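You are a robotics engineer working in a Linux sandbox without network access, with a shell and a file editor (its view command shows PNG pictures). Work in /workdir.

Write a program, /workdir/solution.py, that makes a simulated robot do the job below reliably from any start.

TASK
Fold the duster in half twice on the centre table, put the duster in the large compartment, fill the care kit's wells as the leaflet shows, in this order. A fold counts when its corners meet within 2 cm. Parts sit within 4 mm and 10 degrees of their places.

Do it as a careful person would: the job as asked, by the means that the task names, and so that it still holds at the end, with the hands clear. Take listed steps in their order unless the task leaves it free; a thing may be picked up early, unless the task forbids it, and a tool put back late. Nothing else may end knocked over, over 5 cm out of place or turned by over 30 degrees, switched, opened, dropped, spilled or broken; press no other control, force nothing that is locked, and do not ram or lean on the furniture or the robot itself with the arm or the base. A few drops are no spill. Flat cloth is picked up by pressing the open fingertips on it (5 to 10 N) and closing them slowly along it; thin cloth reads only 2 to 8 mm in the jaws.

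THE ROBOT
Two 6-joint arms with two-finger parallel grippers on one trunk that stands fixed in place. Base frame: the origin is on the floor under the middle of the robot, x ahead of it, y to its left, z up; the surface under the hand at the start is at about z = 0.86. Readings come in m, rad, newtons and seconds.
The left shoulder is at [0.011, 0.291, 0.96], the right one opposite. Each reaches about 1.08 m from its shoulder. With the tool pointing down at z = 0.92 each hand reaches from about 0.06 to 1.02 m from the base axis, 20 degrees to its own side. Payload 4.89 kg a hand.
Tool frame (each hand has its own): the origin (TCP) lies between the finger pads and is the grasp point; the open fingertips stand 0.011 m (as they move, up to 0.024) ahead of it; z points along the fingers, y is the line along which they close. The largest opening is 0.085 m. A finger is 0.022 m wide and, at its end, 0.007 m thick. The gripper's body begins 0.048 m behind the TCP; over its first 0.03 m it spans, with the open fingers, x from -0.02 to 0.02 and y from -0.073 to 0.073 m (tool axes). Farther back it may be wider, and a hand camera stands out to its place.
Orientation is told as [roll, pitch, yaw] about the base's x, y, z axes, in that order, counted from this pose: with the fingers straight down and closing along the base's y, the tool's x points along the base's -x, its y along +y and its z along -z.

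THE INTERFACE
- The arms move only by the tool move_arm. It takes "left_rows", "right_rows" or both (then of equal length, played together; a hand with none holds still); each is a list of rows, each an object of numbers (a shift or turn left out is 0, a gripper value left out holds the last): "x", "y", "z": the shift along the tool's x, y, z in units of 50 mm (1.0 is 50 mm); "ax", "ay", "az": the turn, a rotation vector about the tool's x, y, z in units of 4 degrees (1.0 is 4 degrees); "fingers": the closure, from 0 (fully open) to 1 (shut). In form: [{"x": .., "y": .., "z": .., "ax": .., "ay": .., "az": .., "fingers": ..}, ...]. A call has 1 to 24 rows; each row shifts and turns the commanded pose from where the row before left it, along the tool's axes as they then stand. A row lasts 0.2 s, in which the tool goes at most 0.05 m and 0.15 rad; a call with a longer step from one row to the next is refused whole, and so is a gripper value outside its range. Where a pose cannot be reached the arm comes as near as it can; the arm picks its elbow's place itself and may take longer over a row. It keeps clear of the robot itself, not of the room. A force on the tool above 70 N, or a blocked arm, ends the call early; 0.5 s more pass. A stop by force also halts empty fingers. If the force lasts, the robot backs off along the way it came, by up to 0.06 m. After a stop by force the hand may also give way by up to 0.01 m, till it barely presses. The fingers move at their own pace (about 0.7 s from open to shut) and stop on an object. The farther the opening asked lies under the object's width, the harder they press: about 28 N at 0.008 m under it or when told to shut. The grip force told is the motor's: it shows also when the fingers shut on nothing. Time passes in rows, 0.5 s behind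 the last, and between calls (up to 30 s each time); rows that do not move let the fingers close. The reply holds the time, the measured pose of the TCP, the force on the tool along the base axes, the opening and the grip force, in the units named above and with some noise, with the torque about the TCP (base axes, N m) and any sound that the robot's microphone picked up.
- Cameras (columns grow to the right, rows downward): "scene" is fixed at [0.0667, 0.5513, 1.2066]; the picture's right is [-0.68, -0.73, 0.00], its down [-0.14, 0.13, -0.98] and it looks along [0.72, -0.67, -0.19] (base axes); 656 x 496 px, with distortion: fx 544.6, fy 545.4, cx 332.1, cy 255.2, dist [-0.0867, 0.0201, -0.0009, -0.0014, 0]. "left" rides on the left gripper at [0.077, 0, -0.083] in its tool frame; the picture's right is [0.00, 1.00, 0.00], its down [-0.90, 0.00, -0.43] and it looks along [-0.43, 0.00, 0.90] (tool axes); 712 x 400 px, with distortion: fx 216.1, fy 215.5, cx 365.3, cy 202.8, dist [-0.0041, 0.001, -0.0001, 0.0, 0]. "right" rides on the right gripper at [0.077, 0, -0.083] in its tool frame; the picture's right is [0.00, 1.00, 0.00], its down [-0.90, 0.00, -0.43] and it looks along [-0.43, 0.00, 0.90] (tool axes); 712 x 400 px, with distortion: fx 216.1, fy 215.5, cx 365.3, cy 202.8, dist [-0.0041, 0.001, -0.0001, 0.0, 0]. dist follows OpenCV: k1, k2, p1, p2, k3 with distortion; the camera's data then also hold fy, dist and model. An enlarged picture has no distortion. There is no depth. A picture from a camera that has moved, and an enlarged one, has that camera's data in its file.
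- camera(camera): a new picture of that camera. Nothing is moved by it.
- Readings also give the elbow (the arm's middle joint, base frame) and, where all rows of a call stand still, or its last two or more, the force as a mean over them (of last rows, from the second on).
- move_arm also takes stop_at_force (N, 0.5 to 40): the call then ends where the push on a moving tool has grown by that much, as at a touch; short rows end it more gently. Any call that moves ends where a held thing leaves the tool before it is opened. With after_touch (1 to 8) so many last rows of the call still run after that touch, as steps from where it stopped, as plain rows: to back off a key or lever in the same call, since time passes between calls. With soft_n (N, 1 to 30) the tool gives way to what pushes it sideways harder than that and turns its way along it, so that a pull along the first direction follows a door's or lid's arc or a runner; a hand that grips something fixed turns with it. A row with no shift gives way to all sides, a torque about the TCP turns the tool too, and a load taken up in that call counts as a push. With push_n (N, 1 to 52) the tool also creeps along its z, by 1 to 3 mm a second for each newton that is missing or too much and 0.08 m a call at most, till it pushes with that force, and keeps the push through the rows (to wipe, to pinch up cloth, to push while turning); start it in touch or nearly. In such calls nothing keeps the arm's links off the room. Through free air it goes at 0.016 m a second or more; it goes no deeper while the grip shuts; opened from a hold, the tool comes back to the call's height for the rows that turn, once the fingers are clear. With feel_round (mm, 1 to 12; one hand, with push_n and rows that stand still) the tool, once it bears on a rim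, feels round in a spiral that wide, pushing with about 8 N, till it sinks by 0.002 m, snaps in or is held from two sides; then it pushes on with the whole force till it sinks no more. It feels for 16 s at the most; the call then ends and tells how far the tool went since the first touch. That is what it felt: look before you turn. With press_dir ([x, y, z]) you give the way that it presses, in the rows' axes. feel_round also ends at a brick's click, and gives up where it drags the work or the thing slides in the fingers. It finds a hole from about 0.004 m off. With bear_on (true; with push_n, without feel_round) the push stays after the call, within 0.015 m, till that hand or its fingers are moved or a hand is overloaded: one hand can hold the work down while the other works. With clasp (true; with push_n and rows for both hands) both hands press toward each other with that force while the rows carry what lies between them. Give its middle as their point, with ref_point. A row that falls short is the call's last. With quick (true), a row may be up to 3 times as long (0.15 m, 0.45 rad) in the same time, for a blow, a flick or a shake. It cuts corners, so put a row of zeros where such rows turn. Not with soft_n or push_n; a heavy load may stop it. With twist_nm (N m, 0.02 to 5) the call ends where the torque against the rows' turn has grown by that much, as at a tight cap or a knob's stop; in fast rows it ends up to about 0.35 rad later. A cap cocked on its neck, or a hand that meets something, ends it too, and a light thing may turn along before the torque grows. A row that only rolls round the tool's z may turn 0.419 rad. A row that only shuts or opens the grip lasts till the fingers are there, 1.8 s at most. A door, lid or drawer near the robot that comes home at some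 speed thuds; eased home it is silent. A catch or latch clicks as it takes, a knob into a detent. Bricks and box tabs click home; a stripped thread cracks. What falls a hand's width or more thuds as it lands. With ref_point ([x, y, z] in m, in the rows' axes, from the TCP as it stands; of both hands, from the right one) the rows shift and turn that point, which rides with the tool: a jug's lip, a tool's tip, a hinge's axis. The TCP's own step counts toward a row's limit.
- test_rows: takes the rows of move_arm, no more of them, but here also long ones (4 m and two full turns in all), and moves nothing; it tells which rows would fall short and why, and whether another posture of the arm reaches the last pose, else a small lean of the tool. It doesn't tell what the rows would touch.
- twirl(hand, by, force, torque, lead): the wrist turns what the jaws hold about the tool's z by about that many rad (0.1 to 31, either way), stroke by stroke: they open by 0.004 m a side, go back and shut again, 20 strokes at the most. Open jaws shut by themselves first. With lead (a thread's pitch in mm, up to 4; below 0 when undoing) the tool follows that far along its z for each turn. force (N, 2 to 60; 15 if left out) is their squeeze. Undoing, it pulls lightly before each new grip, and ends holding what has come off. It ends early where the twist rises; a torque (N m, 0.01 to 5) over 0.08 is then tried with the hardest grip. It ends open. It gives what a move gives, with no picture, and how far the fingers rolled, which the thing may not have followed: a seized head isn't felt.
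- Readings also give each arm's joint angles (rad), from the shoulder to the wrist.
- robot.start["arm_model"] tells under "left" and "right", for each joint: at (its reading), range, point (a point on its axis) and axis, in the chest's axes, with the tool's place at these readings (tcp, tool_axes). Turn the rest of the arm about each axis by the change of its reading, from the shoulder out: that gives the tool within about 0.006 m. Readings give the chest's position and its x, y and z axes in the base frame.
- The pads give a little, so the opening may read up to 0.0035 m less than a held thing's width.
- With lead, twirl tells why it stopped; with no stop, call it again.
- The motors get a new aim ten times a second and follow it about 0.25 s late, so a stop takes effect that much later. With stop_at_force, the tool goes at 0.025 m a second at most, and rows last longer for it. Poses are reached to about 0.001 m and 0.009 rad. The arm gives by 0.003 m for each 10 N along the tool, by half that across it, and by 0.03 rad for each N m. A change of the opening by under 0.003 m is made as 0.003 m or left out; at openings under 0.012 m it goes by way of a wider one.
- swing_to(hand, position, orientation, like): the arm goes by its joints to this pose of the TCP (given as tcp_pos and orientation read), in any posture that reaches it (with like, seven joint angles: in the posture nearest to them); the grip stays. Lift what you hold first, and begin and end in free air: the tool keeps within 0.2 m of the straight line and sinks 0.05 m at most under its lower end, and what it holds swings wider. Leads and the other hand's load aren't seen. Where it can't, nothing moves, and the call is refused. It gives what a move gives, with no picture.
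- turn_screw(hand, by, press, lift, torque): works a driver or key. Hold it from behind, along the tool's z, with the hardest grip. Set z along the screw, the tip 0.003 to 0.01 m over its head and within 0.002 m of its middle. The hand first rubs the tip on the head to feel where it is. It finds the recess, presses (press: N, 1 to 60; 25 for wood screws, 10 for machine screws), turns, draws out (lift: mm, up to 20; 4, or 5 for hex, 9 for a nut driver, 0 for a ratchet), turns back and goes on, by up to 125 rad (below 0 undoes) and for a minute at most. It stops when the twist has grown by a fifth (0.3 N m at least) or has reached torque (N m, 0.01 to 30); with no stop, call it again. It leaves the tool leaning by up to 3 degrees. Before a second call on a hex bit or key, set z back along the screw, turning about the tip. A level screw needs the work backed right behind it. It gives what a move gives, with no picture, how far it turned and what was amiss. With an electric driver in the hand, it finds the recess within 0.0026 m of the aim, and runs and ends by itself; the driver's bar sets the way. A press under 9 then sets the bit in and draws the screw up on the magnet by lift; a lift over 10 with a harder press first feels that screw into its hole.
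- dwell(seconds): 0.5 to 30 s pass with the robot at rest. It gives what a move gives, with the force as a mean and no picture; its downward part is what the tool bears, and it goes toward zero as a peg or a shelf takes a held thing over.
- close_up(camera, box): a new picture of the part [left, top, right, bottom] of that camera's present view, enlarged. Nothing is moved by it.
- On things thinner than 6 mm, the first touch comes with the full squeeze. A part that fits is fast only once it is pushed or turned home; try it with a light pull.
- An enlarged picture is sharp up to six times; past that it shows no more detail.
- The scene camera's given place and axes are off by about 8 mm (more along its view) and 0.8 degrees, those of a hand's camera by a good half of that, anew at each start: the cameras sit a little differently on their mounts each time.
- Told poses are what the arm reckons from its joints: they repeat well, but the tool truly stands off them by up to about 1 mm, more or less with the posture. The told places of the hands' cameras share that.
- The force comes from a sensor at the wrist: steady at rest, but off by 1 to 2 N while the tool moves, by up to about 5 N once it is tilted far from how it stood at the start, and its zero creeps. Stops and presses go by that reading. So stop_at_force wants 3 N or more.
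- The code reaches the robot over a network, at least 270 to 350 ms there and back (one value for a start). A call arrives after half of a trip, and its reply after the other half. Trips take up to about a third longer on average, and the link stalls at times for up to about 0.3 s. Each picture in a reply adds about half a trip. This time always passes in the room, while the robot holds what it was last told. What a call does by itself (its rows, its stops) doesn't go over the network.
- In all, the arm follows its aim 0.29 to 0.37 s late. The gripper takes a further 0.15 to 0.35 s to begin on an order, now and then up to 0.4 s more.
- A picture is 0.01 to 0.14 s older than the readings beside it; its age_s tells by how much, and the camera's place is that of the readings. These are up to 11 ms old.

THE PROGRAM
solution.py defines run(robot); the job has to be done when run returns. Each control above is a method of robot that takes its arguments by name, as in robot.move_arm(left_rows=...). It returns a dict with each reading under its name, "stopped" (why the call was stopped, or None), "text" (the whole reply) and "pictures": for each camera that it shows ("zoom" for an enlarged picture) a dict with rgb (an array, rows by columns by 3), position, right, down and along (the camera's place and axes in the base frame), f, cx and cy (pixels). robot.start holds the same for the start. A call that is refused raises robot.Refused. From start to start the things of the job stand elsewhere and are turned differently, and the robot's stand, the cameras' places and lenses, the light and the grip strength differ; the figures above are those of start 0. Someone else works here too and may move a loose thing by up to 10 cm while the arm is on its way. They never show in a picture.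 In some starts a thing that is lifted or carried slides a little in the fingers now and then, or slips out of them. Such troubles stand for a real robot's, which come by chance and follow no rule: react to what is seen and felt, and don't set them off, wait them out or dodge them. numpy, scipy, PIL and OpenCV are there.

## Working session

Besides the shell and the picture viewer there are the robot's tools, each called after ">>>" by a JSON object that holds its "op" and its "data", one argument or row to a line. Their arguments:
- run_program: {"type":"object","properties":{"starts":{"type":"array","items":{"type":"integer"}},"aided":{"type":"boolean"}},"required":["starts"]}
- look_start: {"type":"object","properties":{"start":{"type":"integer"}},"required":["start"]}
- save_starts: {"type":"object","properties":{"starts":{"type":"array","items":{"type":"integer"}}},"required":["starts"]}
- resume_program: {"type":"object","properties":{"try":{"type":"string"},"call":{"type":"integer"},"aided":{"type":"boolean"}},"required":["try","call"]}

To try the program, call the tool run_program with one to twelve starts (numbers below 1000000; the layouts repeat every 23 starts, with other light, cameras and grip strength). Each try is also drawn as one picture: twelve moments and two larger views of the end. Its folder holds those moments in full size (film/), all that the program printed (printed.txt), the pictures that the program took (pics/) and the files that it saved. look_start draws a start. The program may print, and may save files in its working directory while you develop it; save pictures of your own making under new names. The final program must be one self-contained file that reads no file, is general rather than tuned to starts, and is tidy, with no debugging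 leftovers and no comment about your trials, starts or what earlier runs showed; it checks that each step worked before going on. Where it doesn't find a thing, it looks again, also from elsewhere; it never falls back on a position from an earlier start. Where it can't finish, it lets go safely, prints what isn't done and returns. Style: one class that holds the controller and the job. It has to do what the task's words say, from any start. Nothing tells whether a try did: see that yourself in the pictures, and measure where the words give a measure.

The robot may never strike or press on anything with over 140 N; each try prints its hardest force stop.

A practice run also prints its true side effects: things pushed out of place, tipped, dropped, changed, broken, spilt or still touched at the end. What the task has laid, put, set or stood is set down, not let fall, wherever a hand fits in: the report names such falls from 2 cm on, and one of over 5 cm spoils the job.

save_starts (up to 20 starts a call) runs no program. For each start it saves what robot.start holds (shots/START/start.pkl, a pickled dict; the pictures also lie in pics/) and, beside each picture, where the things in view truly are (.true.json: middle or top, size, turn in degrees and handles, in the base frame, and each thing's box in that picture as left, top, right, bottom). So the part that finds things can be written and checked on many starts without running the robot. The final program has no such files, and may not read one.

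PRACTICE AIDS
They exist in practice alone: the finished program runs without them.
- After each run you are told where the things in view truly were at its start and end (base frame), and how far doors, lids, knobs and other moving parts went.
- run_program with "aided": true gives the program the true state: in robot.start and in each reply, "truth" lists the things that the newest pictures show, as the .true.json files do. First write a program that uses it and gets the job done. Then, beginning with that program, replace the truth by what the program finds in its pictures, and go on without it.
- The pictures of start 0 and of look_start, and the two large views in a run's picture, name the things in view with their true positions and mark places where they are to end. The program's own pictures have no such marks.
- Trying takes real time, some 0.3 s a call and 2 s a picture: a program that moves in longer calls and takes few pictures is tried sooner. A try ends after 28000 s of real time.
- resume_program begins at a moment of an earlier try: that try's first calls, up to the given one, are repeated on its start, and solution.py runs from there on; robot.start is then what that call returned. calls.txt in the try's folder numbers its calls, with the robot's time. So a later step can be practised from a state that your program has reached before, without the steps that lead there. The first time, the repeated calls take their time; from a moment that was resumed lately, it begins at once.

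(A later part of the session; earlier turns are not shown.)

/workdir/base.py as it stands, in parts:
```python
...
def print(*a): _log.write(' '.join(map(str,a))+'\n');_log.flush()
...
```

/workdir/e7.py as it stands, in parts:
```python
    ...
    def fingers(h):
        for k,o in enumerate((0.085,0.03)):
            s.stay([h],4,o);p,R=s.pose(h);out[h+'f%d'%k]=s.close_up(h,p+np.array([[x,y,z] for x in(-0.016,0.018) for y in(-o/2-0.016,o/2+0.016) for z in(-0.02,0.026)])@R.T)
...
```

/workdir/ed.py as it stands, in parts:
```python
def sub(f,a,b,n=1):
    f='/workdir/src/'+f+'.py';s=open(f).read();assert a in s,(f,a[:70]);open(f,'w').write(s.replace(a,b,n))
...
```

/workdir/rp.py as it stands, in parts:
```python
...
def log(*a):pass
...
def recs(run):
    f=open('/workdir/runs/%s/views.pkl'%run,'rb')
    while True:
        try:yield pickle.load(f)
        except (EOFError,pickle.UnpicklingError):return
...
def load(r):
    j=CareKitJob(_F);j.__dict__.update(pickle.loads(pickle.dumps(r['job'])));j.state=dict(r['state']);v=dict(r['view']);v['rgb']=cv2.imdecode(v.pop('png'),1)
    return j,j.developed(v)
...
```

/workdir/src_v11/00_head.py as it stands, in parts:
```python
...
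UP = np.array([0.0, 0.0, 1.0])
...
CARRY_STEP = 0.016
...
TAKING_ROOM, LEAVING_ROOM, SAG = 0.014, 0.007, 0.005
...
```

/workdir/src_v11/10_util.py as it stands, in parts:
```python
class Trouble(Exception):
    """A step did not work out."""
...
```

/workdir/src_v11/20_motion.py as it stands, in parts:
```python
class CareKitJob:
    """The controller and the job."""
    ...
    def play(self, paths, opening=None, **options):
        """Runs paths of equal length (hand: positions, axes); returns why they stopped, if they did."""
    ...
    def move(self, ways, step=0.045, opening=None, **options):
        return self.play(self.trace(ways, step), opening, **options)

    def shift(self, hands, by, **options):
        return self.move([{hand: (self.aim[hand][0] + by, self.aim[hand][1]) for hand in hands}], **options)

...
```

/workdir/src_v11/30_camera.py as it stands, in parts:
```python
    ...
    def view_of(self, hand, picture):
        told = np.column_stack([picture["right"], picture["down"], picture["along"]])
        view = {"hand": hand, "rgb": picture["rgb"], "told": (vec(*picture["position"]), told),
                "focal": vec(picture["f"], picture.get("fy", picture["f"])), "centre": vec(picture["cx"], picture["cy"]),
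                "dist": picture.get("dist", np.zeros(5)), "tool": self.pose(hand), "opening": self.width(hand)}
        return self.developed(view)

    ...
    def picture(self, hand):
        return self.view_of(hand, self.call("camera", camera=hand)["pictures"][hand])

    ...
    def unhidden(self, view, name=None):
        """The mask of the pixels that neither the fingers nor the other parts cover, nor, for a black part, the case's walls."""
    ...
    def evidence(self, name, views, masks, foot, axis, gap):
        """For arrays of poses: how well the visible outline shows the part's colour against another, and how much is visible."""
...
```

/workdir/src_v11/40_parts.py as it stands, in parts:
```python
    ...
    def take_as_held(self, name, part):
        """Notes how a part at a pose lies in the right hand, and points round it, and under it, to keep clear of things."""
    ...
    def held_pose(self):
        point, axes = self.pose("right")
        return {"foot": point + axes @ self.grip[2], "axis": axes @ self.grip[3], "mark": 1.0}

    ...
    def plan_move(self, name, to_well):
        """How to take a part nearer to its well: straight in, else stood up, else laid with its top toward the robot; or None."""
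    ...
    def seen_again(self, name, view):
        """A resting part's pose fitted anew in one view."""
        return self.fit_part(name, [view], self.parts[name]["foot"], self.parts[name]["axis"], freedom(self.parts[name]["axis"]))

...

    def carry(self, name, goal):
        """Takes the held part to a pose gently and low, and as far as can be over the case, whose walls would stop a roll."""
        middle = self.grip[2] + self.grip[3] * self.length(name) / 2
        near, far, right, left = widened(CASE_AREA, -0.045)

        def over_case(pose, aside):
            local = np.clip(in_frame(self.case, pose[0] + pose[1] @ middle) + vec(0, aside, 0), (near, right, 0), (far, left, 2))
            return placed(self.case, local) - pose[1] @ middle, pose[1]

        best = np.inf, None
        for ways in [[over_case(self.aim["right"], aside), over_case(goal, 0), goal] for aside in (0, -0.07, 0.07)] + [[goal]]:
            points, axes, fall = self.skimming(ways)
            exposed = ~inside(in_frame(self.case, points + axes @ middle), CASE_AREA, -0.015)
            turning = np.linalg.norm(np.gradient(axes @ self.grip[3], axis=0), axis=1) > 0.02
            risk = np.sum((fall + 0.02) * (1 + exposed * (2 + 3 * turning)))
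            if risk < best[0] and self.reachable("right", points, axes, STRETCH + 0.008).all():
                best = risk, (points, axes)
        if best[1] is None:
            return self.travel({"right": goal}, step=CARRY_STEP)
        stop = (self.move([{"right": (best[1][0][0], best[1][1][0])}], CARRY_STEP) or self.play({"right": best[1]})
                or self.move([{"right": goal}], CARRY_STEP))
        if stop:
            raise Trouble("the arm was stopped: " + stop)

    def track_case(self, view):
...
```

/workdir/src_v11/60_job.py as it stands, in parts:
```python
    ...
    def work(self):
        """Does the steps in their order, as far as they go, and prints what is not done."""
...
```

```bash
cd /workdir && sed -n 1,50p src/30_camera.py; sed -n '/def unhidden/,/def outlines/p' src/30_camera.py; cat > tmp/a.py <<'E'
from ed import sub,method
sub('40_parts','''        stop = (self.move([{"right": (best[1][0][0], best[1][1][0])}], CARRY_STEP) or self.play({"right": best[1]})
                or self.move([{"right": goal}], CARRY_STEP))
        if stop:
            raise Trouble("the arm was stopped: " + stop)
''','''        (points, axes), sag = best[1], 0.0
        stop = self.move([{"right": (points[0], axes[0])}], CARRY_STEP)
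        for first in range(1, len(points), 4):
            while not stop and (more := self.slippage(name) - sag) > SAG:
                stop, sag = self.shift(["right"], more * UP, step=0.01), sag + more
            stop = stop or self.play({"right": (points[first:first + 4] + sag * UP, axes[first:first + 4])})
        stop = stop or self.move([{"right": (goal[0] + sag * UP, goal[1])}], CARRY_STEP)
        if stop:
            raise Trouble("the arm was stopped: " + stop)
''')
sub('40_parts','''    def carry(self, name, goal):
        """Takes the held part to a pose gently and low, and as far as can be over the case, whose walls would stop a roll."""
''','''    def slippage(self, name):
        """How far the held part is seen to have slid down in the fingers."""
        view, held, drops = self.picture("right"), self.held_pose(), np.arange(0, 0.045, 0.0015)
        feet, axes = held["foot"] - np.outer(drops, UP), np.tile(held["axis"], (len(drops), 1))
        marks = self.evidence(name, [view], [self.unhidden(view, name)], feet, axes, 0.002)[0]
        log("slippage", name, drops[np.argmax(marks - 0.06 * (drops > SAG))] * 1000, marks[drops < SAG].max(), marks[drops > SAG].max(), self.err(name, held))
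        return drops[np.argmax(marks - 0.06 * (drops > SAG))]

    def carry(self, name, goal):
        """Takes the held part to a pose gently and low, and as far as can be over the case, whose walls would stop a roll.

        If the part slides in the fingers, the hand goes on that much higher, so as not to drag it into things.
        """
''')
E
PYTHONPATH=.:$PYTHONPATH python3 tmp/a.py; cat > tmp/b.py <<'E'
from rp import *
r=[r for r in recs('044_start2018') if r['t']<125][-1]
j,v=load(r)
j.parts['polish']=j.seen_again('polish',v)
plan=j.plan_move('polish',False)
r2=list(recs('045_start2018'));print(len(r2))
import json
k=json.load(open('runs/045_start2018/pics/097_right.json'));rgb=cv2.imread('runs/045_start2018/pics/097_right.png')[...,::-1].copy()
j.state.update(right_tcp_pos=[0.639,-0.019,0.924],right_orientation=[0.003,-0.784,0.345],right_grip_width=.034)
j.take_as_held('polish',j.parts.pop('polish'))
j.state.update(right_tcp_pos=[0.639,-0.019,0.954])
view=j.view_of('right',dict(k,rgb=rgb));held=j.held_pose();drops=np.arange(0,.045,.0015)
t=time.time();print(j.evidence('polish',[view],[j.unhidden(view,'polish')],held['foot']-np.outer(drops,UP),np.tile(held['axis'],(len(drops),1)),.002)[0].round(2),time.time()-t)
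E
PYTHONPATH=.:$PYTHONPATH python3 tmp/b.py
```

```text
    # ---- cameras ----

    def view_of(self, hand, picture):
        told = np.column_stack([picture["right"], picture["down"], picture["along"]])
        view = {"hand": hand, "rgb": picture["rgb"], "told": (vec(*picture["position"]), told),
                "focal": vec(picture["f"], picture.get("fy", picture["f"])), "centre": vec(picture["cx"], picture["cy"]),
                "dist": picture.get("dist", np.zeros(5)), "tool": self.pose(hand), "opening": self.width(hand)}
        return self.developed(view)

    @staticmethod
    def mounted(view, mount):
        """A view whose told camera pose is corrected by a shift and a turn in the camera's own axes."""
        position, axes = view["told"]
        return {**view, "position": position + axes @ mount[:3], "axes": axes @ turn(mount[3:])}

    def developed(self, view):
        """Adds the corrected pose, balanced colours and the mask of what the fingers leave free."""
        view = self.mounted(view, self.mount[view["hand"]])
        white = self.white[view["hand"]]
        colours = cv2.GaussianBlur((view["rgb"] / (170.0 if white is None else white)).astype(np.float32), (0, 0), 0.8)
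        hsv = cv2.cvtColor(colours, cv2.COLOR_RGB2HSV)
        hsv[..., 0] = (hsv[..., 0] + 30) % 360 - 30
        free = np.ones(colours.shape[:2], np.float32)
        point, axes = view["tool"]
        tips, links = self.finger_balls(view["opening"]), self.hand_balls(view["opening"])[:16]
        for balls, side in itertools.product((tips, links), (-1, 1)):
            cloud = (balls[:, None, :3] + (balls[:, None, 3:] + 0.0015) * CORNERS)[side * balls[:, 1] > 0].reshape(-1, 3)
            self.blank(free, view, point + cloud @ axes.T)
        return {**view, "colours": colours, "tones": np.log(colours + 0.25), "hsv": hsv, "free": free, "likeness": {}}

    @staticmethod
    def blank(mask, view, cloud):
        cv2.fillConvexPoly(mask, cv2.convexHull(np.clip(project(view, cloud), -5000, 5000).astype(np.int32)), 0)

    def picture(self, hand):
        return self.view_of(hand, self.call("camera", camera=hand)["pictures"][hand])

    def close_up(self, hand, points):
        """An enlarged view of the space that the given points span."""
        lens = self.robot.start["pictures"][hand]
        point, axes = self.pose(hand)
        now = self.mounted({"told": (point + axes @ CAMERA_MOUNT, axes @ CAMERA_AXES), "focal": lens["f"],
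                            "centre": vec(lens["cx"], lens["cy"]), "dist": np.zeros(5)}, self.mount[hand])
        pixels = project(now, np.reshape(points, (-1, 3)))
        size = vec(*lens["rgb"].shape[1::-1])
        half = np.minimum(np.maximum(np.ptp(pixels, axis=0) / 2, size / 12), size / 2)
        middle = np.clip((pixels.min(0) + pixels.max(0)) / 2, half, size - half)
        box = [int(round(edge)) for edge in (*(middle - half), *(middle + half))]
        return self.view_of(hand, self.call("close_up", camera=hand, box=box)["pictures"]["zoom"])

    def unhidden(self, view, name=None):
        """The mask of the pixels that neither the fingers nor the other parts cover, nor, for a black part, the case's walls."""
        mask = view["free"].copy()
        if name and PARTS[name]["shape"][0][3] == "black":
            near, far, right, left = CASE_AREA
            for wall in ((near, near, right, left), (far, far, right, left), (near, far, right, right), (near, far, left, left),
                         (near, far, PLATE_AREA[3], COMPARTMENT_AREA[2])):
                centre, axes, half = box_on(self.case, widened(wall, 0.002), BOARD, RIM)
                self.blank(mask, view, centre + (half * CORNERS) @ axes.T)
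        if self.grip:
            self.blank(mask, view, view["tool"][0] + self.load["right"][:-8, :3] @ view["tool"][1].T)
        distances = {other: np.linalg.norm(self.middle(other) - view["position"]) for other in self.parts}
        for other, part in self.parts.items():
            if other != name and part["mark"] > 0 and distances[other] < distances.get(name, 9) + 0.01:
                for radius, low, high, _ in PARTS[other]["shape"]:
                    low = PLATE - CASE_FLOOR if other in self.seated and low == 0 else low - 0.001
                    self.blank(mask, view, outline(view, part["foot"][None], part["axis"][None],
                                                   (radius + 0.001, low, high + 0.001))[0][0])
        return mask

    def outlines(self, name, view, foot, axis, count=8):
0
[0.   0.   0.   0.03 0.07 0.12 0.09 0.14 0.13 0.13 0.09 0.23 0.25 0.28
 0.26 0.25 0.24 0.29 0.31 0.41 0.41 0.32 0.32 0.32 0.29 0.26 0.27 0.23
 0.23 0.23] 0.008185148239135742
```

```bash
cd /workdir && sed -i 's/marks = self.evidence(name, \[view\], \[self.unhidden(view, name)\], feet, axes, 0.002)/marks = self.evidence(name, [view], [view["free"]], feet, axes, 0.002)/' src/40_parts.py && sed -i "s/\[j.unhidden(view,'polish')\]/[view['free']]/" tmp/b.py && PYTHONPATH=.:$PYTHONPATH python3 tmp/b.py; cat > e23.py <<'E'
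@guarded
def run(robot):
    s=CareKitJob(robot);LIMIT[0]=1100;s.fold_and_stow=lambda:None
    _c=s.call;s._seen={}
    def call(control,**k):
        r=_c(control,**k)
        for t in r.get('truth') or []:s._seen[t['name']]=t
        return r
    s.call=call
    global print
    print=log
    s.work();log('FINISHED',len(s.seated))
E
./mk.sh e23.py
```

```text
0
[0.11 0.1  0.11 0.11 0.14 0.16 0.18 0.23 0.23 0.21 0.21 0.27 0.33 0.35
 0.38 0.38 0.37 0.45 0.56 0.62 0.57 0.44 0.4  0.36 0.37 0.36 0.35 0.31
 0.32 0.29] 0.005686044692993164
```

>>> {"op": "run_program", "data": {
  "starts": [2018,66,64,74,1025,1012,1041,54],
  "aided": true
}}

```text
start 2018: the program ran to its end; ended at 822 s after 549 calls; force stops 0; side effects: none; picture: runs/046_start2018/film.png
truly, at the start (base frame, m): duster middle [0.701, 0.21, 0.881], its own corners [[0.729, 0.099, 0.861], [0.75, 0.204, 0.861], [0.69, 0.314, 0.861], [0.686, 0.153, 0.861]], 20% lying open; centre table top [1.015, 0.1, 0.86], turned 90.0 degrees; large compartment top [0.779, -0.161, 0.875], turned -90.0 degrees; polish bottle middle [0.648, -0.016, 0.92], turned 93.0 degrees; fret oil bottle middle [0.715, -0.005, 0.911], turned 65.0 degrees; dusting brush middle [0.641, -0.124, 0.906], turned -7.0 degrees; guitar slide middle [0.636, -0.184, 0.899], turned -131.0 degrees; bridge pin tube middle [0.69, -0.435, 0.895], turned 3.0 degrees; lube stick middle [0.645, -0.077, 0.893], turned -120.0 degrees; pick tin middle [0.632, -0.324, 0.887], turned 124.0 degrees; wax pot middle [0.553, -0.246, 0.875], turned 79.0 degrees; packing work board middle [0.745, -0.22, 0.865], turned -90.0 degrees; care kit case middle [0.779, -0.22, 0.883], turned -90.0 degrees
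truly, at the end (base frame, m): duster middle [0.701, 0.21, 0.881], its own corners [[0.729, 0.099, 0.861], [0.75, 0.204, 0.861], [0.69, 0.314, 0.861], [0.686, 0.153, 0.861]], 20% lying open; centre table top [1.015, 0.1, 0.86], turned 90.0 degrees; large compartment top [0.779, -0.161, 0.875], turned -90.0 degrees; polish bottle middle [0.851, -0.295, 0.925], turned 44.0 degrees; fret oil bottle middle [0.851, -0.351, 0.916], turned 45.0 degrees; dusting brush middle [0.804, -0.296, 0.911], turned -8.0 degrees; guitar slide middle [0.802, -0.352, 0.904], turned 112.0 degrees; bridge pin tube middle [0.755, -0.295, 0.9], turned 12.0 degrees; lube stick middle [0.754, -0.351, 0.898], turned -140.0 degrees; pick tin middle [0.706, -0.295, 0.892], turned 84.0 degrees; wax pot middle [0.708, -0.351, 0.893], turned 169.0 degrees; packing work board middle [0.745, -0.22, 0.865], turned -90.0 degrees
truly, parts that move: gummed tape dispenser lever turns from 0 (shut) to 40 (open) degrees: -0 at the start, -0 to -0 on the way, -0 at the end; guitar high e string slides from 0 (shut) to 4 (open) mm: -0 at the start, -0 to -0 on the way, -0 at the end

start 66: the program ran to its end; ended at 957 s after 563 calls; force stops 0; side effects: none; picture: runs/046_start66/film.png
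truly, at the start (base frame, m): duster middle [0.768, 0.273, 0.88], its own corners [[0.771, 0.162, 0.861], [0.814, 0.267, 0.861], [0.784, 0.37, 0.861], [0.722, 0.196, 0.881]], 22% lying open; centre table top [1.015, 0.1, 0.86], turned 90.0 degrees; large compartment top [0.779, -0.161, 0.875], turned -90.0 degrees; polish bottle middle [0.633, -0.024, 0.92], turned -90.0 degrees; fret oil bottle middle [0.642, -0.192, 0.911], turned -81.0 degrees; dusting brush middle [0.583, -0.098, 0.896], turned -105.0 degrees; guitar slide middle [0.728, -0.422, 0.899], turned 102.0 degrees; bridge pin tube middle [0.641, -0.136, 0.895], turned -94.0 degrees; lube stick middle [0.697, 0.032, 0.869], turned -6.0 degrees; pick tin middle [0.599, -0.291, 0.887], turned -70.0 degrees; wax pot middle [0.614, -0.412, 0.888], turned -23.0 degrees; packing work board middle [0.745, -0.22, 0.865], turned -90.0 degrees; care kit case middle [0.779, -0.22, 0.883], turned -90.0 degrees
truly, at the end (base frame, m): duster middle [0.768, 0.273, 0.88], its own corners [[0.771, 0.162, 0.861], [0.814, 0.267, 0.861], [0.784, 0.37, 0.861], [0.722, 0.196, 0.881]], 22% lying open; centre table top [1.015, 0.1, 0.86], turned 90.0 degrees; large compartment top [0.776, -0.159, 0.875], turned -91.0 degrees; polish bottle middle [0.846, -0.294, 0.925], turned -140.0 degrees; fret oil bottle middle [0.846, -0.35, 0.916], turned -91.0 degrees; dusting brush middle [0.797, -0.293, 0.911], turned -124.0 degrees; guitar slide middle [0.798, -0.35, 0.904], turned 110.0 degrees; bridge pin tube middle [0.749, -0.293, 0.9], turned -105.0 degrees; lube stick middle [0.75, -0.349, 0.898], turned 30.0 degrees; pick tin middle [0.701, -0.294, 0.892], turned -107.0 degrees; wax pot middle [0.702, -0.349, 0.893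], turned -13.0 degrees; packing work board middle [0.745, -0.22, 0.865], turned -90.0 degrees; care kit case middle [0.776, -0.218, 0.883], turned -91.0 degrees
truly, parts that move: gummed tape dispenser lever turns from 0 (shut) to 40 (open) degrees: -0 at the start, -0 to -0 on the way, -0 at the end; guitar high e string slides from 0 (shut) to 4 (open) mm: -0 at the start, -0 to -0 on the way, -0 at the end

start 64: the program ran to its end; ended at 628 s after 378 calls; force stops 0; side effects: none; picture: runs/046_start64/film.png
truly, at the start (base frame, m): duster middle [0.732, 0.224, 0.883], its own corners [[0.788, 0.129, 0.861], [0.77, 0.244, 0.861], [0.697, 0.314, 0.861], [0.736, 0.16, 0.867]], 19% lying open; centre table top [1.015, 0.1, 0.86], turned 90.0 degrees; large compartment top [0.779, -0.161, 0.875], turned -90.0 degrees; polish bottle middle [0.637, -0.004, 0.92], turned -62.0 degrees; fret oil bottle middle [0.633, -0.084, 0.911], turned -90.0 degrees; dusting brush middle [0.707, -0.414, 0.906], turned -119.0 degrees; guitar slide middle [0.613, -0.169, 0.899], turned -104.0 degrees; bridge pin tube middle [0.616, -0.281, 0.895], turned -81.0 degrees; lube stick middle [0.707, -0.022, 0.893], turned 15.0 degrees; pick tin middle [0.633, -0.353, 0.887], turned -90.0 degrees; wax pot middle [0.606, -0.403, 0.888], turned 177.0 degrees; packing work board middle [0.745, -0.22, 0.865], turned -90.0 degrees; care kit case middle [0.779, -0.22, 0.883], turned -90.0 degrees
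truly, at the end (base frame, m): duster middle [0.732, 0.224, 0.883], its own corners [[0.788, 0.129, 0.861], [0.77, 0.244, 0.861], [0.697, 0.314, 0.861], [0.736, 0.16, 0.867]], 19% lying open; centre table top [1.015, 0.1, 0.86], turned 90.0 degrees; large compartment top [0.779, -0.161, 0.875], turned -90.0 degrees; polish bottle middle [0.85, -0.296, 0.925], turned -112.0 degrees; fret oil bottle middle [0.851, -0.352, 0.916], turned -110.0 degrees; dusting brush middle [0.802, -0.297, 0.911], turned -109.0 degrees; guitar slide middle [0.804, -0.353, 0.904], turned -112.0 degrees; bridge pin tube middle [0.755, -0.297, 0.9], turned -81.0 degrees; lube stick middle [0.754, -0.353, 0.898], turned -25.0 degrees; pick tin middle [0.706, -0.297, 0.892], turned -119.0 degrees; wax pot middle [0.707, -0.353, 0.893], turned 157.0 degrees; packing work board middle [0.745, -0.22, 0.865], turned -90.0 degrees
truly, parts that move: guitar high e string slides from 0 (shut) to 4 (open) mm: -0 at the start, -0 to -0 on the way, -0 at the end

start 74: the program ran to its end; ended at 790 s after 509 calls; force stops 0; side effects: none; picture: runs/046_start74/film.png
truly, at the start (base frame, m): duster middle [0.758, 0.214, 0.881], its own corners [[0.78, 0.102, 0.861], [0.782, 0.223, 0.861], [0.742, 0.324, 0.861], [0.747, 0.164, 0.88]], 17% lying open; centre table top [1.015, 0.1, 0.86], turned 90.0 degrees; large compartment top [0.779, -0.161, 0.875], turned -90.0 degrees; polish bottle middle [0.686, -0.009, 0.92], turned -47.0 degrees; fret oil bottle middle [0.602, -0.101, 0.911], turned -40.0 degrees; dusting brush middle [0.645, -0.146, 0.906], turned -169.0 degrees; guitar slide middle [0.605, -0.189, 0.899], turned -22.0 degrees; bridge pin tube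 middle [0.568, -0.272, 0.871], turned -90.0 degrees; lube stick middle [0.69, -0.411, 0.893], turned 40.0 degrees; pick tin middle [0.633, -0.353, 0.887], turned -90.0 degrees; wax pot middle [0.636, -0.48, 0.875], turned -4.0 degrees; packing work board middle [0.745, -0.22, 0.865], turned -90.0 degrees; care kit case middle [0.779, -0.22, 0.883], turned -90.0 degrees
truly, at the end (base frame, m): duster middle [0.758, 0.214, 0.881], its own corners [[0.78, 0.102, 0.861], [0.782, 0.223, 0.861], [0.742, 0.324, 0.861], [0.747, 0.164, 0.88]], 17% lying open; centre table top [1.015, 0.1, 0.86], turned 90.0 degrees; large compartment top [0.779, -0.162, 0.875], turned -90.0 degrees; polish bottle middle [0.85, -0.296, 0.925], turned -109.0 degrees; fret oil bottle middle [0.85, -0.352, 0.916], turned -31.0 degrees; dusting brush middle [0.802, -0.296, 0.911], turned -179.0 degrees; guitar slide middle [0.803, -0.352, 0.904], turned -32.0 degrees; bridge pin tube middle [0.754, -0.296, 0.9], turned -146.0 degrees; lube stick middle [0.754, -0.352, 0.898], turned 40.0 degrees; pick tin middle [0.707, -0.295, 0.892], turned -120.0 degrees; wax pot middle [0.707, -0.352, 0.893], turned 169.0 degrees; packing work board middle [0.745, -0.22, 0.865], turned -90.0 degrees
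truly, parts that move: gummed tape dispenser lever turns from 0 (shut) to 40 (open) degrees: -0 at the start, -0 to -0 on the way, -0 at the end; guitar high e string slides from 0 (shut) to 4 (open) mm: -0 at the start, -0 to -0 on the way, -0 at the end

start 1025: the program ran to its end; ended at 871 s after 534 calls; force stops 0; side effects: none; picture: runs/046_start1025/film.png
truly, at the start (base frame, m): duster middle [0.822, 0.185, 0.88], its own corners [[0.86, 0.074, 0.861], [0.867, 0.189, 0.861], [0.826, 0.291, 0.861], [0.777, 0.105, 0.861]], 22% lying open; centre table top [1.065, 0.1, 0.86], turned 90.0 degrees; large compartment top [0.829, -0.161, 0.875], turned -90.0 degrees; polish bottle middle [0.651, 0.081, 0.877], turned 180.0 degrees; fret oil bottle middle [0.649, -0.058, 0.911], turned -129.0 degrees; dusting brush middle [0.668, -0.161, 0.906], turned 139.0 degrees; guitar slide middle [0.679, -0.306, 0.899], turned -125.0 degrees; bridge pin tube middle [0.685, -0.454, 0.885], turned -68.0 degrees; lube stick middle [0.622, -0.252, 0.869], turned 87.0 degrees; pick tin middle [0.667, -0.396, 0.887], turned -136.0 degrees; wax pot middle [0.768, -0.486, 0.875], turned 178.0 degrees
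truly, at the end (base frame, m): duster middle [0.822, 0.185, 0.88], its own corners [[0.86, 0.074, 0.861], [0.867, 0.189, 0.861], [0.826, 0.291, 0.861], [0.777, 0.105, 0.861]], 22% lying open; centre table top [1.065, 0.1, 0.86], turned 90.0 degrees; large compartment top [0.829, -0.161, 0.875], turned -90.0 degrees; polish bottle middle [0.9, -0.296, 0.925], turned 4.0 degrees; fret oil bottle middle [0.901, -0.352, 0.916], turned -139.0 degrees; dusting brush middle [0.854, -0.296, 0.911], turned 129.0 degrees; guitar slide middle [0.853, -0.351, 0.904], turned -130.0 degrees; bridge pin tube middle [0.805, -0.297, 0.9], turned -58.0 degrees; lube stick middle [0.805, -0.352, 0.898], turned 12.0 degrees; pick tin middle [0.756, -0.295, 0.892], turned -166.0 degrees; wax pot middle [0.757, -0.352, 0.893], turned -146.0 degrees
truly, parts that move: gummed tape dispenser lever turns from 0 (shut) to 40 (open) degrees: -0 at the start, -0 to -0 on the way, -0 at the end; guitar high e string slides from 0 (shut) to 4 (open) mm: -0 at the start, -0 to -0 on the way, -0 at the end

start 1012: the program ran to its end; ended at 709 s after 449 calls; force stops 0; side effects: none; picture: runs/046_start1012/film.png
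truly, at the start (base frame, m): duster middle [0.785, 0.208, 0.88], its own corners [[0.81, 0.099, 0.861], [0.827, 0.204, 0.861], [0.791, 0.311, 0.861], [0.749, 0.122, 0.868]], 21% lying open; centre table top [1.015, 0.1, 0.86], turned 90.0 degrees; large compartment top [0.779, -0.161, 0.875], turned -90.0 degrees; polish bottle middle [0.607, -0.033, 0.92], turned 64.0 degrees; fret oil bottle middle [0.626, -0.224, 0.911], turned 81.0 degrees; dusting brush middle [0.584, -0.189, 0.896], turned 15.0 degrees; guitar slide middle [0.687, 0.051, 0.872], turned 0.0 degrees; bridge pin tube middle [0.629, -0.179, 0.895], turned 129.0 degrees; lube stick middle [0.574, -0.296, 0.869], turned 86.0 degrees; pick tin middle [0.633, -0.353, 0.887], turned -90.0 degrees; wax pot middle [0.606, -0.437, 0.888], turned -54.0 degrees; packing work board middle [0.745, -0.22, 0.865], turned -90.0 degrees; care kit case middle [0.779, -0.22, 0.883], turned -90.0 degrees
truly, at the end (base frame, m): duster middle [0.785, 0.208, 0.88], its own corners [[0.81, 0.099, 0.861], [0.827, 0.204, 0.861], [0.791, 0.311, 0.861], [0.749, 0.122, 0.868]], 21% lying open; centre table top [1.015, 0.1, 0.86], turned 90.0 degrees; large compartment top [0.779, -0.161, 0.875], turned -90.0 degrees; polish bottle middle [0.85, -0.297, 0.925], turned 44.0 degrees; fret oil bottle middle [0.851, -0.352, 0.916], turned 38.0 degrees; dusting brush middle [0.804, -0.297, 0.911], turned 6.0 degrees; guitar slide middle [0.803, -0.353, 0.904], turned 25.0 degrees; bridge pin tube middle [0.754, -0.297, 0.9], turned 119.0 degrees; lube stick middle [0.754, -0.352, 0.898], turned 146.0 degrees; pick tin middle [0.707, -0.296, 0.892], turned -120.0 degrees; wax pot middle [0.707, -0.352, 0.893], turned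 -43.0 degrees; packing work board middle [0.745, -0.22, 0.865], turned -90.0 degrees
truly, parts that move: gummed tape dispenser lever turns from 0 (shut) to 40 (open) degrees: -0 at the start, -0 to -0 on the way, -0 at the end

start 1041: the program ran to its end; ended at 750 s after 495 calls; force stops 0; side effects: none; picture: runs/046_start1041/film.png
truly, at the start (base frame, m): duster middle [0.714, 0.224, 0.882], its own corners [[0.764, 0.128, 0.861], [0.762, 0.239, 0.861], [0.674, 0.313, 0.861], [0.706, 0.146, 0.862]], 21% lying open; centre table top [1.015, 0.1, 0.86], turned 90.0 degrees; large compartment top [0.779, -0.161, 0.875], turned -90.0 degrees; polish bottle middle [0.668, 0.071, 0.877], turned 0.0 degrees; fret oil bottle middle [0.731, -0.022, 0.911], turned 151.0 degrees; dusting brush middle [0.63, -0.081, 0.906], turned -19.0 degrees; guitar slide middle [0.697, -0.431, 0.899], turned 61.0 degrees; bridge pin tube middle [0.563, -0.162, 0.871], turned -95.0 degrees; lube stick middle [0.588, -0.114, 0.883], turned 127.0 degrees; pick tin middle [0.564, -0.355, 0.878], turned -91.0 degrees; wax pot middle [0.554, -0.229, 0.875], turned 96.0 degrees; packing work board middle [0.745, -0.22, 0.865], turned -90.0 degrees; care kit case middle [0.779, -0.22, 0.883], turned -90.0 degrees
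truly, at the end (base frame, m): duster middle [0.714, 0.224, 0.882], its own corners [[0.764, 0.128, 0.861], [0.762, 0.239, 0.861], [0.674, 0.313, 0.861], [0.706, 0.146, 0.862]], 21% lying open; centre table top [1.015, 0.1, 0.86], turned 90.0 degrees; large compartment top [0.779, -0.161, 0.875], turned -90.0 degrees; polish bottle middle [0.85, -0.296, 0.925], turned -176.0 degrees; fret oil bottle middle [0.851, -0.351, 0.916], turned 130.0 degrees; dusting brush middle [0.804, -0.296, 0.911], turned -39.0 degrees; guitar slide middle [0.803, -0.351, 0.904], turned 71.0 degrees; bridge pin tube middle [0.754, -0.295, 0.9], turned -56.0 degrees; lube stick middle [0.756, -0.352, 0.898], turned 117.0 degrees; pick tin middle [0.707, -0.295, 0.892], turned -132.0 degrees; wax pot middle [0.706, -0.351, 0.893], turned 79.0 degrees; packing work board middle [0.745, -0.22, 0.865], turned -90.0 degrees
truly, parts that move: gummed tape dispenser lever turns from 0 (shut) to 40 (open) degrees: -0 at the start, -0 to -0 on the way, -0 at the end

start 54: the program ran to its end; ended at 667 s after 432 calls; force stops 0; side effects: none; picture: runs/046_start54/film.png
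truly, at the start (base frame, m): duster middle [0.721, 0.331, 0.88], its own corners [[0.688, 0.223, 0.861], [0.762, 0.314, 0.861], [0.784, 0.413, 0.861], [0.663, 0.271, 0.864]], 22% lying open; centre table top [1.015, 0.15, 0.86], turned 90.0 degrees; large compartment top [0.779, -0.111, 0.875], turned -90.0 degrees; polish bottle middle [0.697, 0.048, 0.92], turned 96.0 degrees; fret oil bottle middle [0.584, 0.096, 0.873], turned 15.0 degrees; dusting brush middle [0.622, -0.28, 0.906], turned -141.0 degrees; guitar slide middle [0.609, -0.136, 0.899], turned 117.0 degrees; bridge pin tube middle [0.641, -0.057, 0.895], turned 34.0 degrees; lube stick middle [0.648, -0.331, 0.893], turned -7.0 degrees; pick tin middle [0.689, -0.424, 0.878], turned 2.0 degrees; wax pot middle [0.625, -0.388, 0.888], turned -2.0 degrees; packing work board middle [0.745, -0.17, 0.865], turned -90.0 degrees; care kit case middle [0.779, -0.17, 0.883], turned -90.0 degrees
truly, at the end (base frame, m): duster middle [0.721, 0.331, 0.88], its own corners [[0.688, 0.223, 0.861], [0.762, 0.314, 0.861], [0.784, 0.413, 0.861], [0.663, 0.271, 0.864]], 22% lying open; centre table top [1.015, 0.15, 0.86], turned 90.0 degrees; large compartment top [0.779, -0.111, 0.875], turned -90.0 degrees; polish bottle middle [0.85, -0.247, 0.925], turned 115.0 degrees; fret oil bottle middle [0.851, -0.303, 0.916], turned -112.0 degrees; dusting brush middle [0.803, -0.246, 0.911], turned -142.0 degrees; guitar slide middle [0.803, -0.303, 0.904], turned 106.0 degrees; bridge pin tube middle [0.754, -0.246, 0.9], turned 14.0 degrees; lube stick middle [0.754, -0.302, 0.898], turned -7.0 degrees; pick tin middle [0.707, -0.247, 0.892], turned 119.0 degrees; wax pot middle [0.707, -0.303, 0.893],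 turned 8.0 degrees
truly, parts that move: gummed tape dispenser lever turns from 0 (shut) to 40 (open) degrees: -0 at the start, -0 to -0 on the way, -0 at the end; guitar high e string slides from 0 (shut) to 4 (open) mm: -0 at the start, -0 to -0 on the way, -0 at the end
```

```bash
cd /workdir; cat > t39.py <<'E'
import glob,sys,ast,re,collections
n=0;fp=collections.Counter();tot=collections.Counter()
for f in sorted(glob.glob('/workdir/runs/%s*/log.txt'%sys.argv[1])):
    run=f.split('/')[-2][9:];last=''
    for l in open(f):
        w=l.split()
        if len(w)<2:continue
        if w[1]=='approach':last=l[l.index('lean'):][:10]
        if w[1]=='slippage':
            m=re.match(r'\s*(\d+) slippage (.*?) ([\d.]+) ([\d.]+) ([\d.]+) err (\[.*\]|\?)(.*)',l);t,name,d,a,b,e,rest=m.groups();tot[name]+=1
            z=ast.literal_eval(e)[2] if e!='?' else 0
            if float(d)>5 or z>5:print(run,t,name,last,'est',d,a,b,'true',e,rest)
        if w[1] in('REGRIP','TROUBLE','BROKEN') or w[1]=='STOP':print('    ',run,l[:110].rstrip())
print(tot)
E
python3 t39.py 046
```

```text
1012 106 polish lean 0.785 est 22.5 0.121 0.209 true [0.6, 0.3, -0.9]  tilt 0/0
1012 111 polish lean 0.785 est 28.5 0.103 0.164 true [1.0, 0.1, 0.1]  tilt 0/0
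1012 112 polish lean 0.785 est 27.0 0.107 0.178 true [1.1, 0.3, -0.2]  tilt 0/0
1012 148 slide lean 0.908 est 10.5 0.324 0.385 true [0.4, -0.9, -0.1]  tilt 90/90
1012 160 slide lean 0.908 est 39.0 0.41 0.616 true [0.2, -0.2, 0.5]  tilt 71/71
1012 162 slide lean 0.908 est 37.5 0.432 0.615 true [-0.3, -0.7, 0.7]  tilt 71/71
1012 342 slide lean 0.0 T est 42.0 0.274 0.466 true [1.6, -0.8, 40.4]  tilt 0/0
     1012  343 STOP stopped in row 1 (right hand): the held thing left the tool; the commanded pose is now the measured
     1012  343 TROUBLE the arm was stopped: stopped in row 1 (right hand): the held thing left the tool; the commanded p
1012 407 slide lean 0.0 T est 43.5 0.383 0.554 true [0.9, -0.3, -0.4]  tilt 0/0
1012 460 brush lean 0.0 T est 43.5 0.077 0.339 true [-1.0, -1.1, -0.5]  tilt 0/0
1012 463 brush lean 0.0 T est 43.5 0.083 0.147 true [-1.4, -0.2, -0.0]  tilt 0/0
     1012  478 STOP stopped in row 3 (right hand): it sank and bears again, or is held from two sides; the commanded pos
1012 502 lube stick lean 0.785 est 9.0 0.509 0.625 true [2.4, -0.6, 0.5]  tilt 90/90
1012 514 lube stick lean 0.785 est 42.0 0.0 0.071 true [-1.9, -0.3, 21.6]  tilt 1/7
1012 516 lube stick lean 0.785 est 0.0 0.0 0.029 true [-1.4, -0.4, 21.2]  tilt 1/7
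1012 547 lube stick lean 0.0 T est 21.0 0.406 0.478 true [1.0, 0.1, 0.5]  tilt 0/0
1012 590 pin tube lean 0.0 T est 42.0 0.022 0.104 true [1.4, -0.0, -1.1]  tilt 0/0
1012 592 pin tube lean 0.0 T est 40.5 0.059 0.155 true [1.5, 0.1, -0.2]  tilt 0/0
1012 595 pin tube lean 0.0 T est 42.0 0.0 0.126 true [0.9, -0.2, -1.3]  tilt 0/0
     1025  411 STOP stopped in row 4 (right hand): the held thing left the tool; the commanded pose is now the measured
     1025  411 TROUBLE the arm was stopped: stopped in row 4 (right hand): the held thing left the tool; the commanded p
1025 505 slide lean 0.0 T est 21.0 0.207 0.27 true [1.1, 0.3, 0.0]  tilt 0/0
1025 507 slide lean 0.0 T est 21.0 0.339 0.412 true [0.2, 0.1, 0.5]  tilt 0/0
     1025  525 STOP stopped in row 3 (right hand): it sank and bears again, or is held from two sides; the commanded pos
1025 556 brush lean 0.0 T est 43.5 0.055 0.136 true [-0.8, 0.8, -0.5]  tilt 0/0
1025 559 brush lean 0.0 T est 43.5 0.034 0.104 true [-1.6, 0.6, -0.5]  tilt 0/0
1025 598 lube stick lean 0.785 est 7.5 0.462 0.563 true [2.0, 0.3, -0.0]  tilt 90/90
1025 607 lube stick lean 0.785 est 12.0 0.485 0.809 true [0.1, 0.5, -0.2]  tilt 27/27
1025 641 lube stick lean 0.0 T est 22.5 0.369 0.432 true [-0.2, 0.3, 0.5]  tilt 0/0
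1025 686 pin tube lean 0.0 T est 37.5 0.052 0.168 true [-0.9, 1.4, -0.2]  tilt 0/0
1025 688 pin tube lean 0.0 T est 18.0 0.026 0.094 true [-0.5, 1.1, 0.1]  tilt 0/0
1041 283 polish lean 0.0 T est 4.5 0.303 0.289 true [0.5, 0.4, 5.7]  tilt 0/0
1041 327 slide lean 0.0 T est 18.0 0.253 0.429 true [-0.1, 0.1, -0.6]  tilt 0/0
1041 331 slide lean 0.0 T est 43.5 0.197 0.26 true [-0.1, 0.4, 0.4]  tilt 0/0
1041 385 brush lean 0.0 T est 43.5 0.083 0.154 true [-1.6, 0.1, -1.0]  tilt 1/0
1041 388 brush lean 0.0 T est 43.5 0.069 0.132 true [-1.0, 0.3, -0.4]  tilt 1/0
1041 434 lube stick lean 0.0 T est 22.5 0.554 0.64 true [-1.6, 0.1, 0.7]  tilt 0/0
1041 522 pin tube lean 0.0 T est 36.0 0.015 0.103 true [0.0, 0.1, -0.7]  tilt 0/0
1041 525 pin tube lean 0.0 T est 36.0 0.075 0.158 true [0.5, 0.2, 0.0]  tilt 0/0
1041 527 pin tube lean 0.0 T est 22.5 0.0 0.082 true [-0.3, 0.0, -0.2]  tilt 0/0
1041 566 wax pot lean 0.785 est 10.5 0.0 0.096 true [0.7, 0.3, 0.6]  tilt 90/90
1041 570 wax pot lean 0.785 est 15.0 0.081 0.163 true [0.3, 0.7, -0.6]  tilt 74/74
1041 572 wax pot lean 0.785 est 16.5 0.0 0.087 true [0.9, 0.4, -0.6]  tilt 52/51
1041 617 wax pot lean 0.0 T est 19.5 0.18 0.28 true [0.1, 0.3, 2.1]  tilt 1/0
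1041 668 pick tin lean 0.785 est 21.0 0.084 0.228 true [0.3, 0.3, -1.0]  tilt 21/21
1041 670 pick tin lean 0.785 est 21.0 0.014 0.173 true [0.3, 0.2, -1.1]  tilt 21/21
1041 672 pick tin lean 0.785 est 13.5 0.217 0.381 true [0.1, 0.6, -0.7]  tilt 4/3
1041 675 pick tin lean 0.785 est 15.0 0.217 0.418 true [-0.3, 0.5, -1.5]  tilt 0/0
2018 327 slide lean 0.0 T est 24.0 0.267 0.347 true [1.7, 1.1, 0.2]  tilt 0/0
2018 332 slide lean 0.0 T est 22.5 0.088 0.178 true [1.7, 0.6, 0.1]  tilt 1/0
     2018  334 STOP stopped in row 4 (right hand): the held thing left the tool; the commanded pose is now the measured
     2018  334 TROUBLE the arm was stopped: stopped in row 4 (right hand): the held thing left the tool; the commanded p
2018 428 slide lean 1.6 T est 12.0 0.271 0.371 true [1.5, 1.8, -1.1]  tilt 81/100
2018 430 slide lean 1.6 T est 42.0 0.296 0.366 true [1.2, 0.7, -0.5]  tilt 81/100
2018 515 slide lean 0.0 T est 22.5 0.159 0.308 true [1.2, -0.8, -0.3]  tilt 180/0
     2018  539 STOP stopped in row 3 (right hand): it sank and bears again, or is held from two sides; the commanded pos
2018 570 brush lean 0.0 T est 43.5 0.042 0.213 true [-1.0, -0.3, 0.0]  tilt 0/0
2018 573 brush lean 0.0 T est 43.5 0.03 0.176 true [-0.9, -0.2, -0.6]  tilt 0/0
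2018 575 brush lean 0.0 T est 43.5 0.034 0.199 true [-0.2, -0.5, -0.2]  tilt 0/0
2018 708 wax pot lean 0.785 est 10.5 0.68 0.857 true [0.2, -0.1, -1.4]  tilt 7/7
2018 710 wax pot lean 0.785 est 10.5 0.716 0.87 true [0.5, -0.1, -1.4]  tilt 7/7
54 348 slide lean 0.0 T est 27.0 0.316 0.386 true [1.3, 0.1, 0.2]  tilt 0/0
54 358 slide lean 0.0 T est 24.0 0.192 0.27 true [1.7, 0.1, 2.3]  tilt 0/0
54 480 pin tube lean 0.0 T est 24.0 0.002 0.127 true [1.4, -0.2, -0.3]  tilt 0/0
54 485 pin tube lean 0.0 T est 24.0 0.0 0.12 true [1.9, 0.7, 0.0]  tilt 0/0
54 488 pin tube lean 0.0 T est 22.5 0.017 0.139 true [1.7, 0.5, 0.4]  tilt 0/0
54 581 pick tin lean 0.785 est 12.0 0.236 0.361 true [-2.1, 0.5, 1.5]  tilt 15/12
54 583 pick tin lean 0.785 est 12.0 0.226 0.373 true [-2.9, 0.5, 1.7]  tilt 15/12
64 366 slide lean 0.0 T est 21.0 0.0 0.142 true [-0.2, -0.5, 0.3]  tilt 0/0
64 368 slide lean 0.0 T est 21.0 0.0 0.142 true [-0.2, -0.3, 0.7]  tilt 0/0
64 371 slide lean 0.0 T est 15.0 0.077 0.222 true [-1.0, -0.4, 0.1]  tilt 0/0
64 511 pin tube lean 0.0 T est 34.5 0.103 0.17 true [-0.1, -0.3, -0.4]  tilt 0/0
66 168 lube stick lean 1.6 T est 9.0 0.357 0.44 true [0.7, 1.6, 0.3]  tilt 90/90
66 170 lube stick lean 1.6 T est 22.5 0.346 0.463 true [0.3, 1.4, -0.2]  tilt 90/90
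66 402 slide lean 0.0 T est 16.5 0.217 0.388 true [1.1, -0.3, -0.8]  tilt 0/0
66 407 slide lean 0.0 T est 18.0 0.201 0.327 true [1.0, -0.7, -0.5]  tilt 0/0
66 457 brush lean 0.0 T est 42.0 0.0 0.247 true [-0.8, -0.7, -0.6]  tilt 0/0
66 459 brush lean 0.0 T est 42.0 0.031 0.271 true [-0.6, 0.5, -0.3]  tilt 0/0
66 462 brush lean 0.0 T est 43.5 0.003 0.161 true [-0.5, -0.1, -0.9]  tilt 0/0
66 464 brush lean 0.0 T est 43.5 0.036 0.242 true [-0.9, 0.5, 0.1]  tilt 0/0
     66  533 STOP stopped in row 4 (right hand): the held thing left the tool; the commanded pose is now the measured
     66  533 TROUBLE the arm was stopped: stopped in row 4 (right hand): the held thing left the tool; the commanded p
66 776 lube stick lean 0.0 T est 21.0 0.526 0.618 true [0.9, 0.4, -0.2]  tilt 0/0
66 778 lube stick lean 0.0 T est 31.5 0.405 0.496 true [0.6, 0.4, 0.2]  tilt 0/0
66 780 lube stick lean 0.0 T est 27.0 0.407 0.487 true [0.8, 0.7, -0.2]  tilt 0/0
66 818 pin tube lean 0.0 T est 36.0 0.001 0.083 true [1.8, -0.0, -0.1]  tilt 1/0
66 820 pin tube lean 0.0 T est 36.0 0.009 0.095 true [1.5, 0.3, -0.4]  tilt 1/0
66 822 pin tube lean 0.0 T est 22.5 0.0 0.071 true [1.3, 0.0, 0.4]  tilt 0/0
66 825 pin tube lean 0.0 T est 18.0 0.0 0.071 true [0.9, 0.7, 0.2]  tilt 0/0
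74 193 fret oil lean 0.0 T est 16.5 0.075 0.145 true [1.8, 0.1, 15.4]  tilt 0/0
74 195 fret oil lean 0.0 T est 15.0 0.108 0.183 true [2.5, 0.2, 15.7]  tilt 0/0
     74  197 STOP stopped in row 4 (right hand): the held thing left the tool; the commanded pose is now the measured
     74  197 TROUBLE the arm was stopped: stopped in row 4 (right hand): the held thing left the tool; the commanded p
74 320 polish lean 0.0 T est 16.5 0.204 0.31 true [1.1, 0.6, 16.9]  tilt 0/0
74 322 polish lean 0.0 T est 16.5 0.212 0.318 true [1.6, -0.3, 17.2]  tilt 0/0
74 324 polish lean 0.0 T est 16.5 0.199 0.479 true [1.0, 0.3, 17.1]  tilt 0/0
74 326 polish lean 0.0 T est 16.5 0.214 0.323 true [1.6, 0.1, 17.4]  tilt 0/0
74 329 polish lean 0.0 T est 16.5 0.187 0.301 true [1.1, -0.1, 17.0]  tilt 0/0
74 331 polish lean 0.0 T est 16.5 0.142 0.338 true [0.7, 0.7, 16.3]  tilt 0/0
     74  362 REGRIP polish 0.017
74 364 polish lean 0.0 T est 16.5 0.182 0.351 true [0.7, -0.2, 14.2]  tilt 3/1
74 366 polish lean 0.0 T est 15.0 0.187 0.3 true [-0.1, 0.7, 14.9]  tilt 3/1
74 368 polish lean 0.0 T est 15.0 0.125 0.216 true [0.8, 0.3, 14.4]  tilt 3/0
74 370 polish lean 0.0 T est 13.5 0.208 0.335 true [0.2, 0.7, 14.1]  tilt 3/0
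74 440 slide lean 0.0 T est 25.5 0.215 0.335 true [1.3, 0.7, 0.0]  tilt 0/0
74 442 slide lean 0.0 T est 24.0 0.282 0.429 true [1.3, 0.8, 0.1]  tilt 0/0
74 449 slide lean 0.0 T est 19.5 0.155 0.266 true [1.3, 0.4, 0.4]  tilt 0/0
74 535 lube stick lean 0.0 T est 18.0 0.428 0.669 true [1.4, 0.2, -0.3]  tilt 1/0
74 537 lube stick lean 0.0 T est 28.5 0.492 0.602 true [1.1, 0.2, 0.3]  tilt 1/0
74 615 pin tube lean 0.0 T est 37.5 0.324 0.436 true [1.3, 0.6, 0.3]  tilt 1/0
74 665 wax pot lean 0.785 est 9.0 0.61 0.734 true [0.2, 0.9, 0.7]  tilt 90/90
74 666 wax pot lean 0.785 est 7.5 0.658 0.725 true [0.1, 0.7, 0.6]  tilt 90/90
74 669 wax pot lean 0.785 est 10.5 0.601 0.786 true [-0.4, 1.3, 0.2]  tilt 88/88
74 682 wax pot lean 0.785 est 43.5 0.107 0.199 true [0.7, 0.7, 0.3]  tilt 0/0
74 685 wax pot lean 0.785 est 16.5 0.002 0.261 true [0.2, -0.4, -0.5]  tilt 0/0
74 687 wax pot lean 0.785 est 36.0 0.0 0.078 true [-0.1, 0.2, -0.3]  tilt 0/1
Counter({'polish': 123, 'lube stick': 76, 'slide': 74, 'fret oil': 70, 'wax pot': 61, 'pin tube': 50, 'pick tin': 43, 'brush': 42})
```

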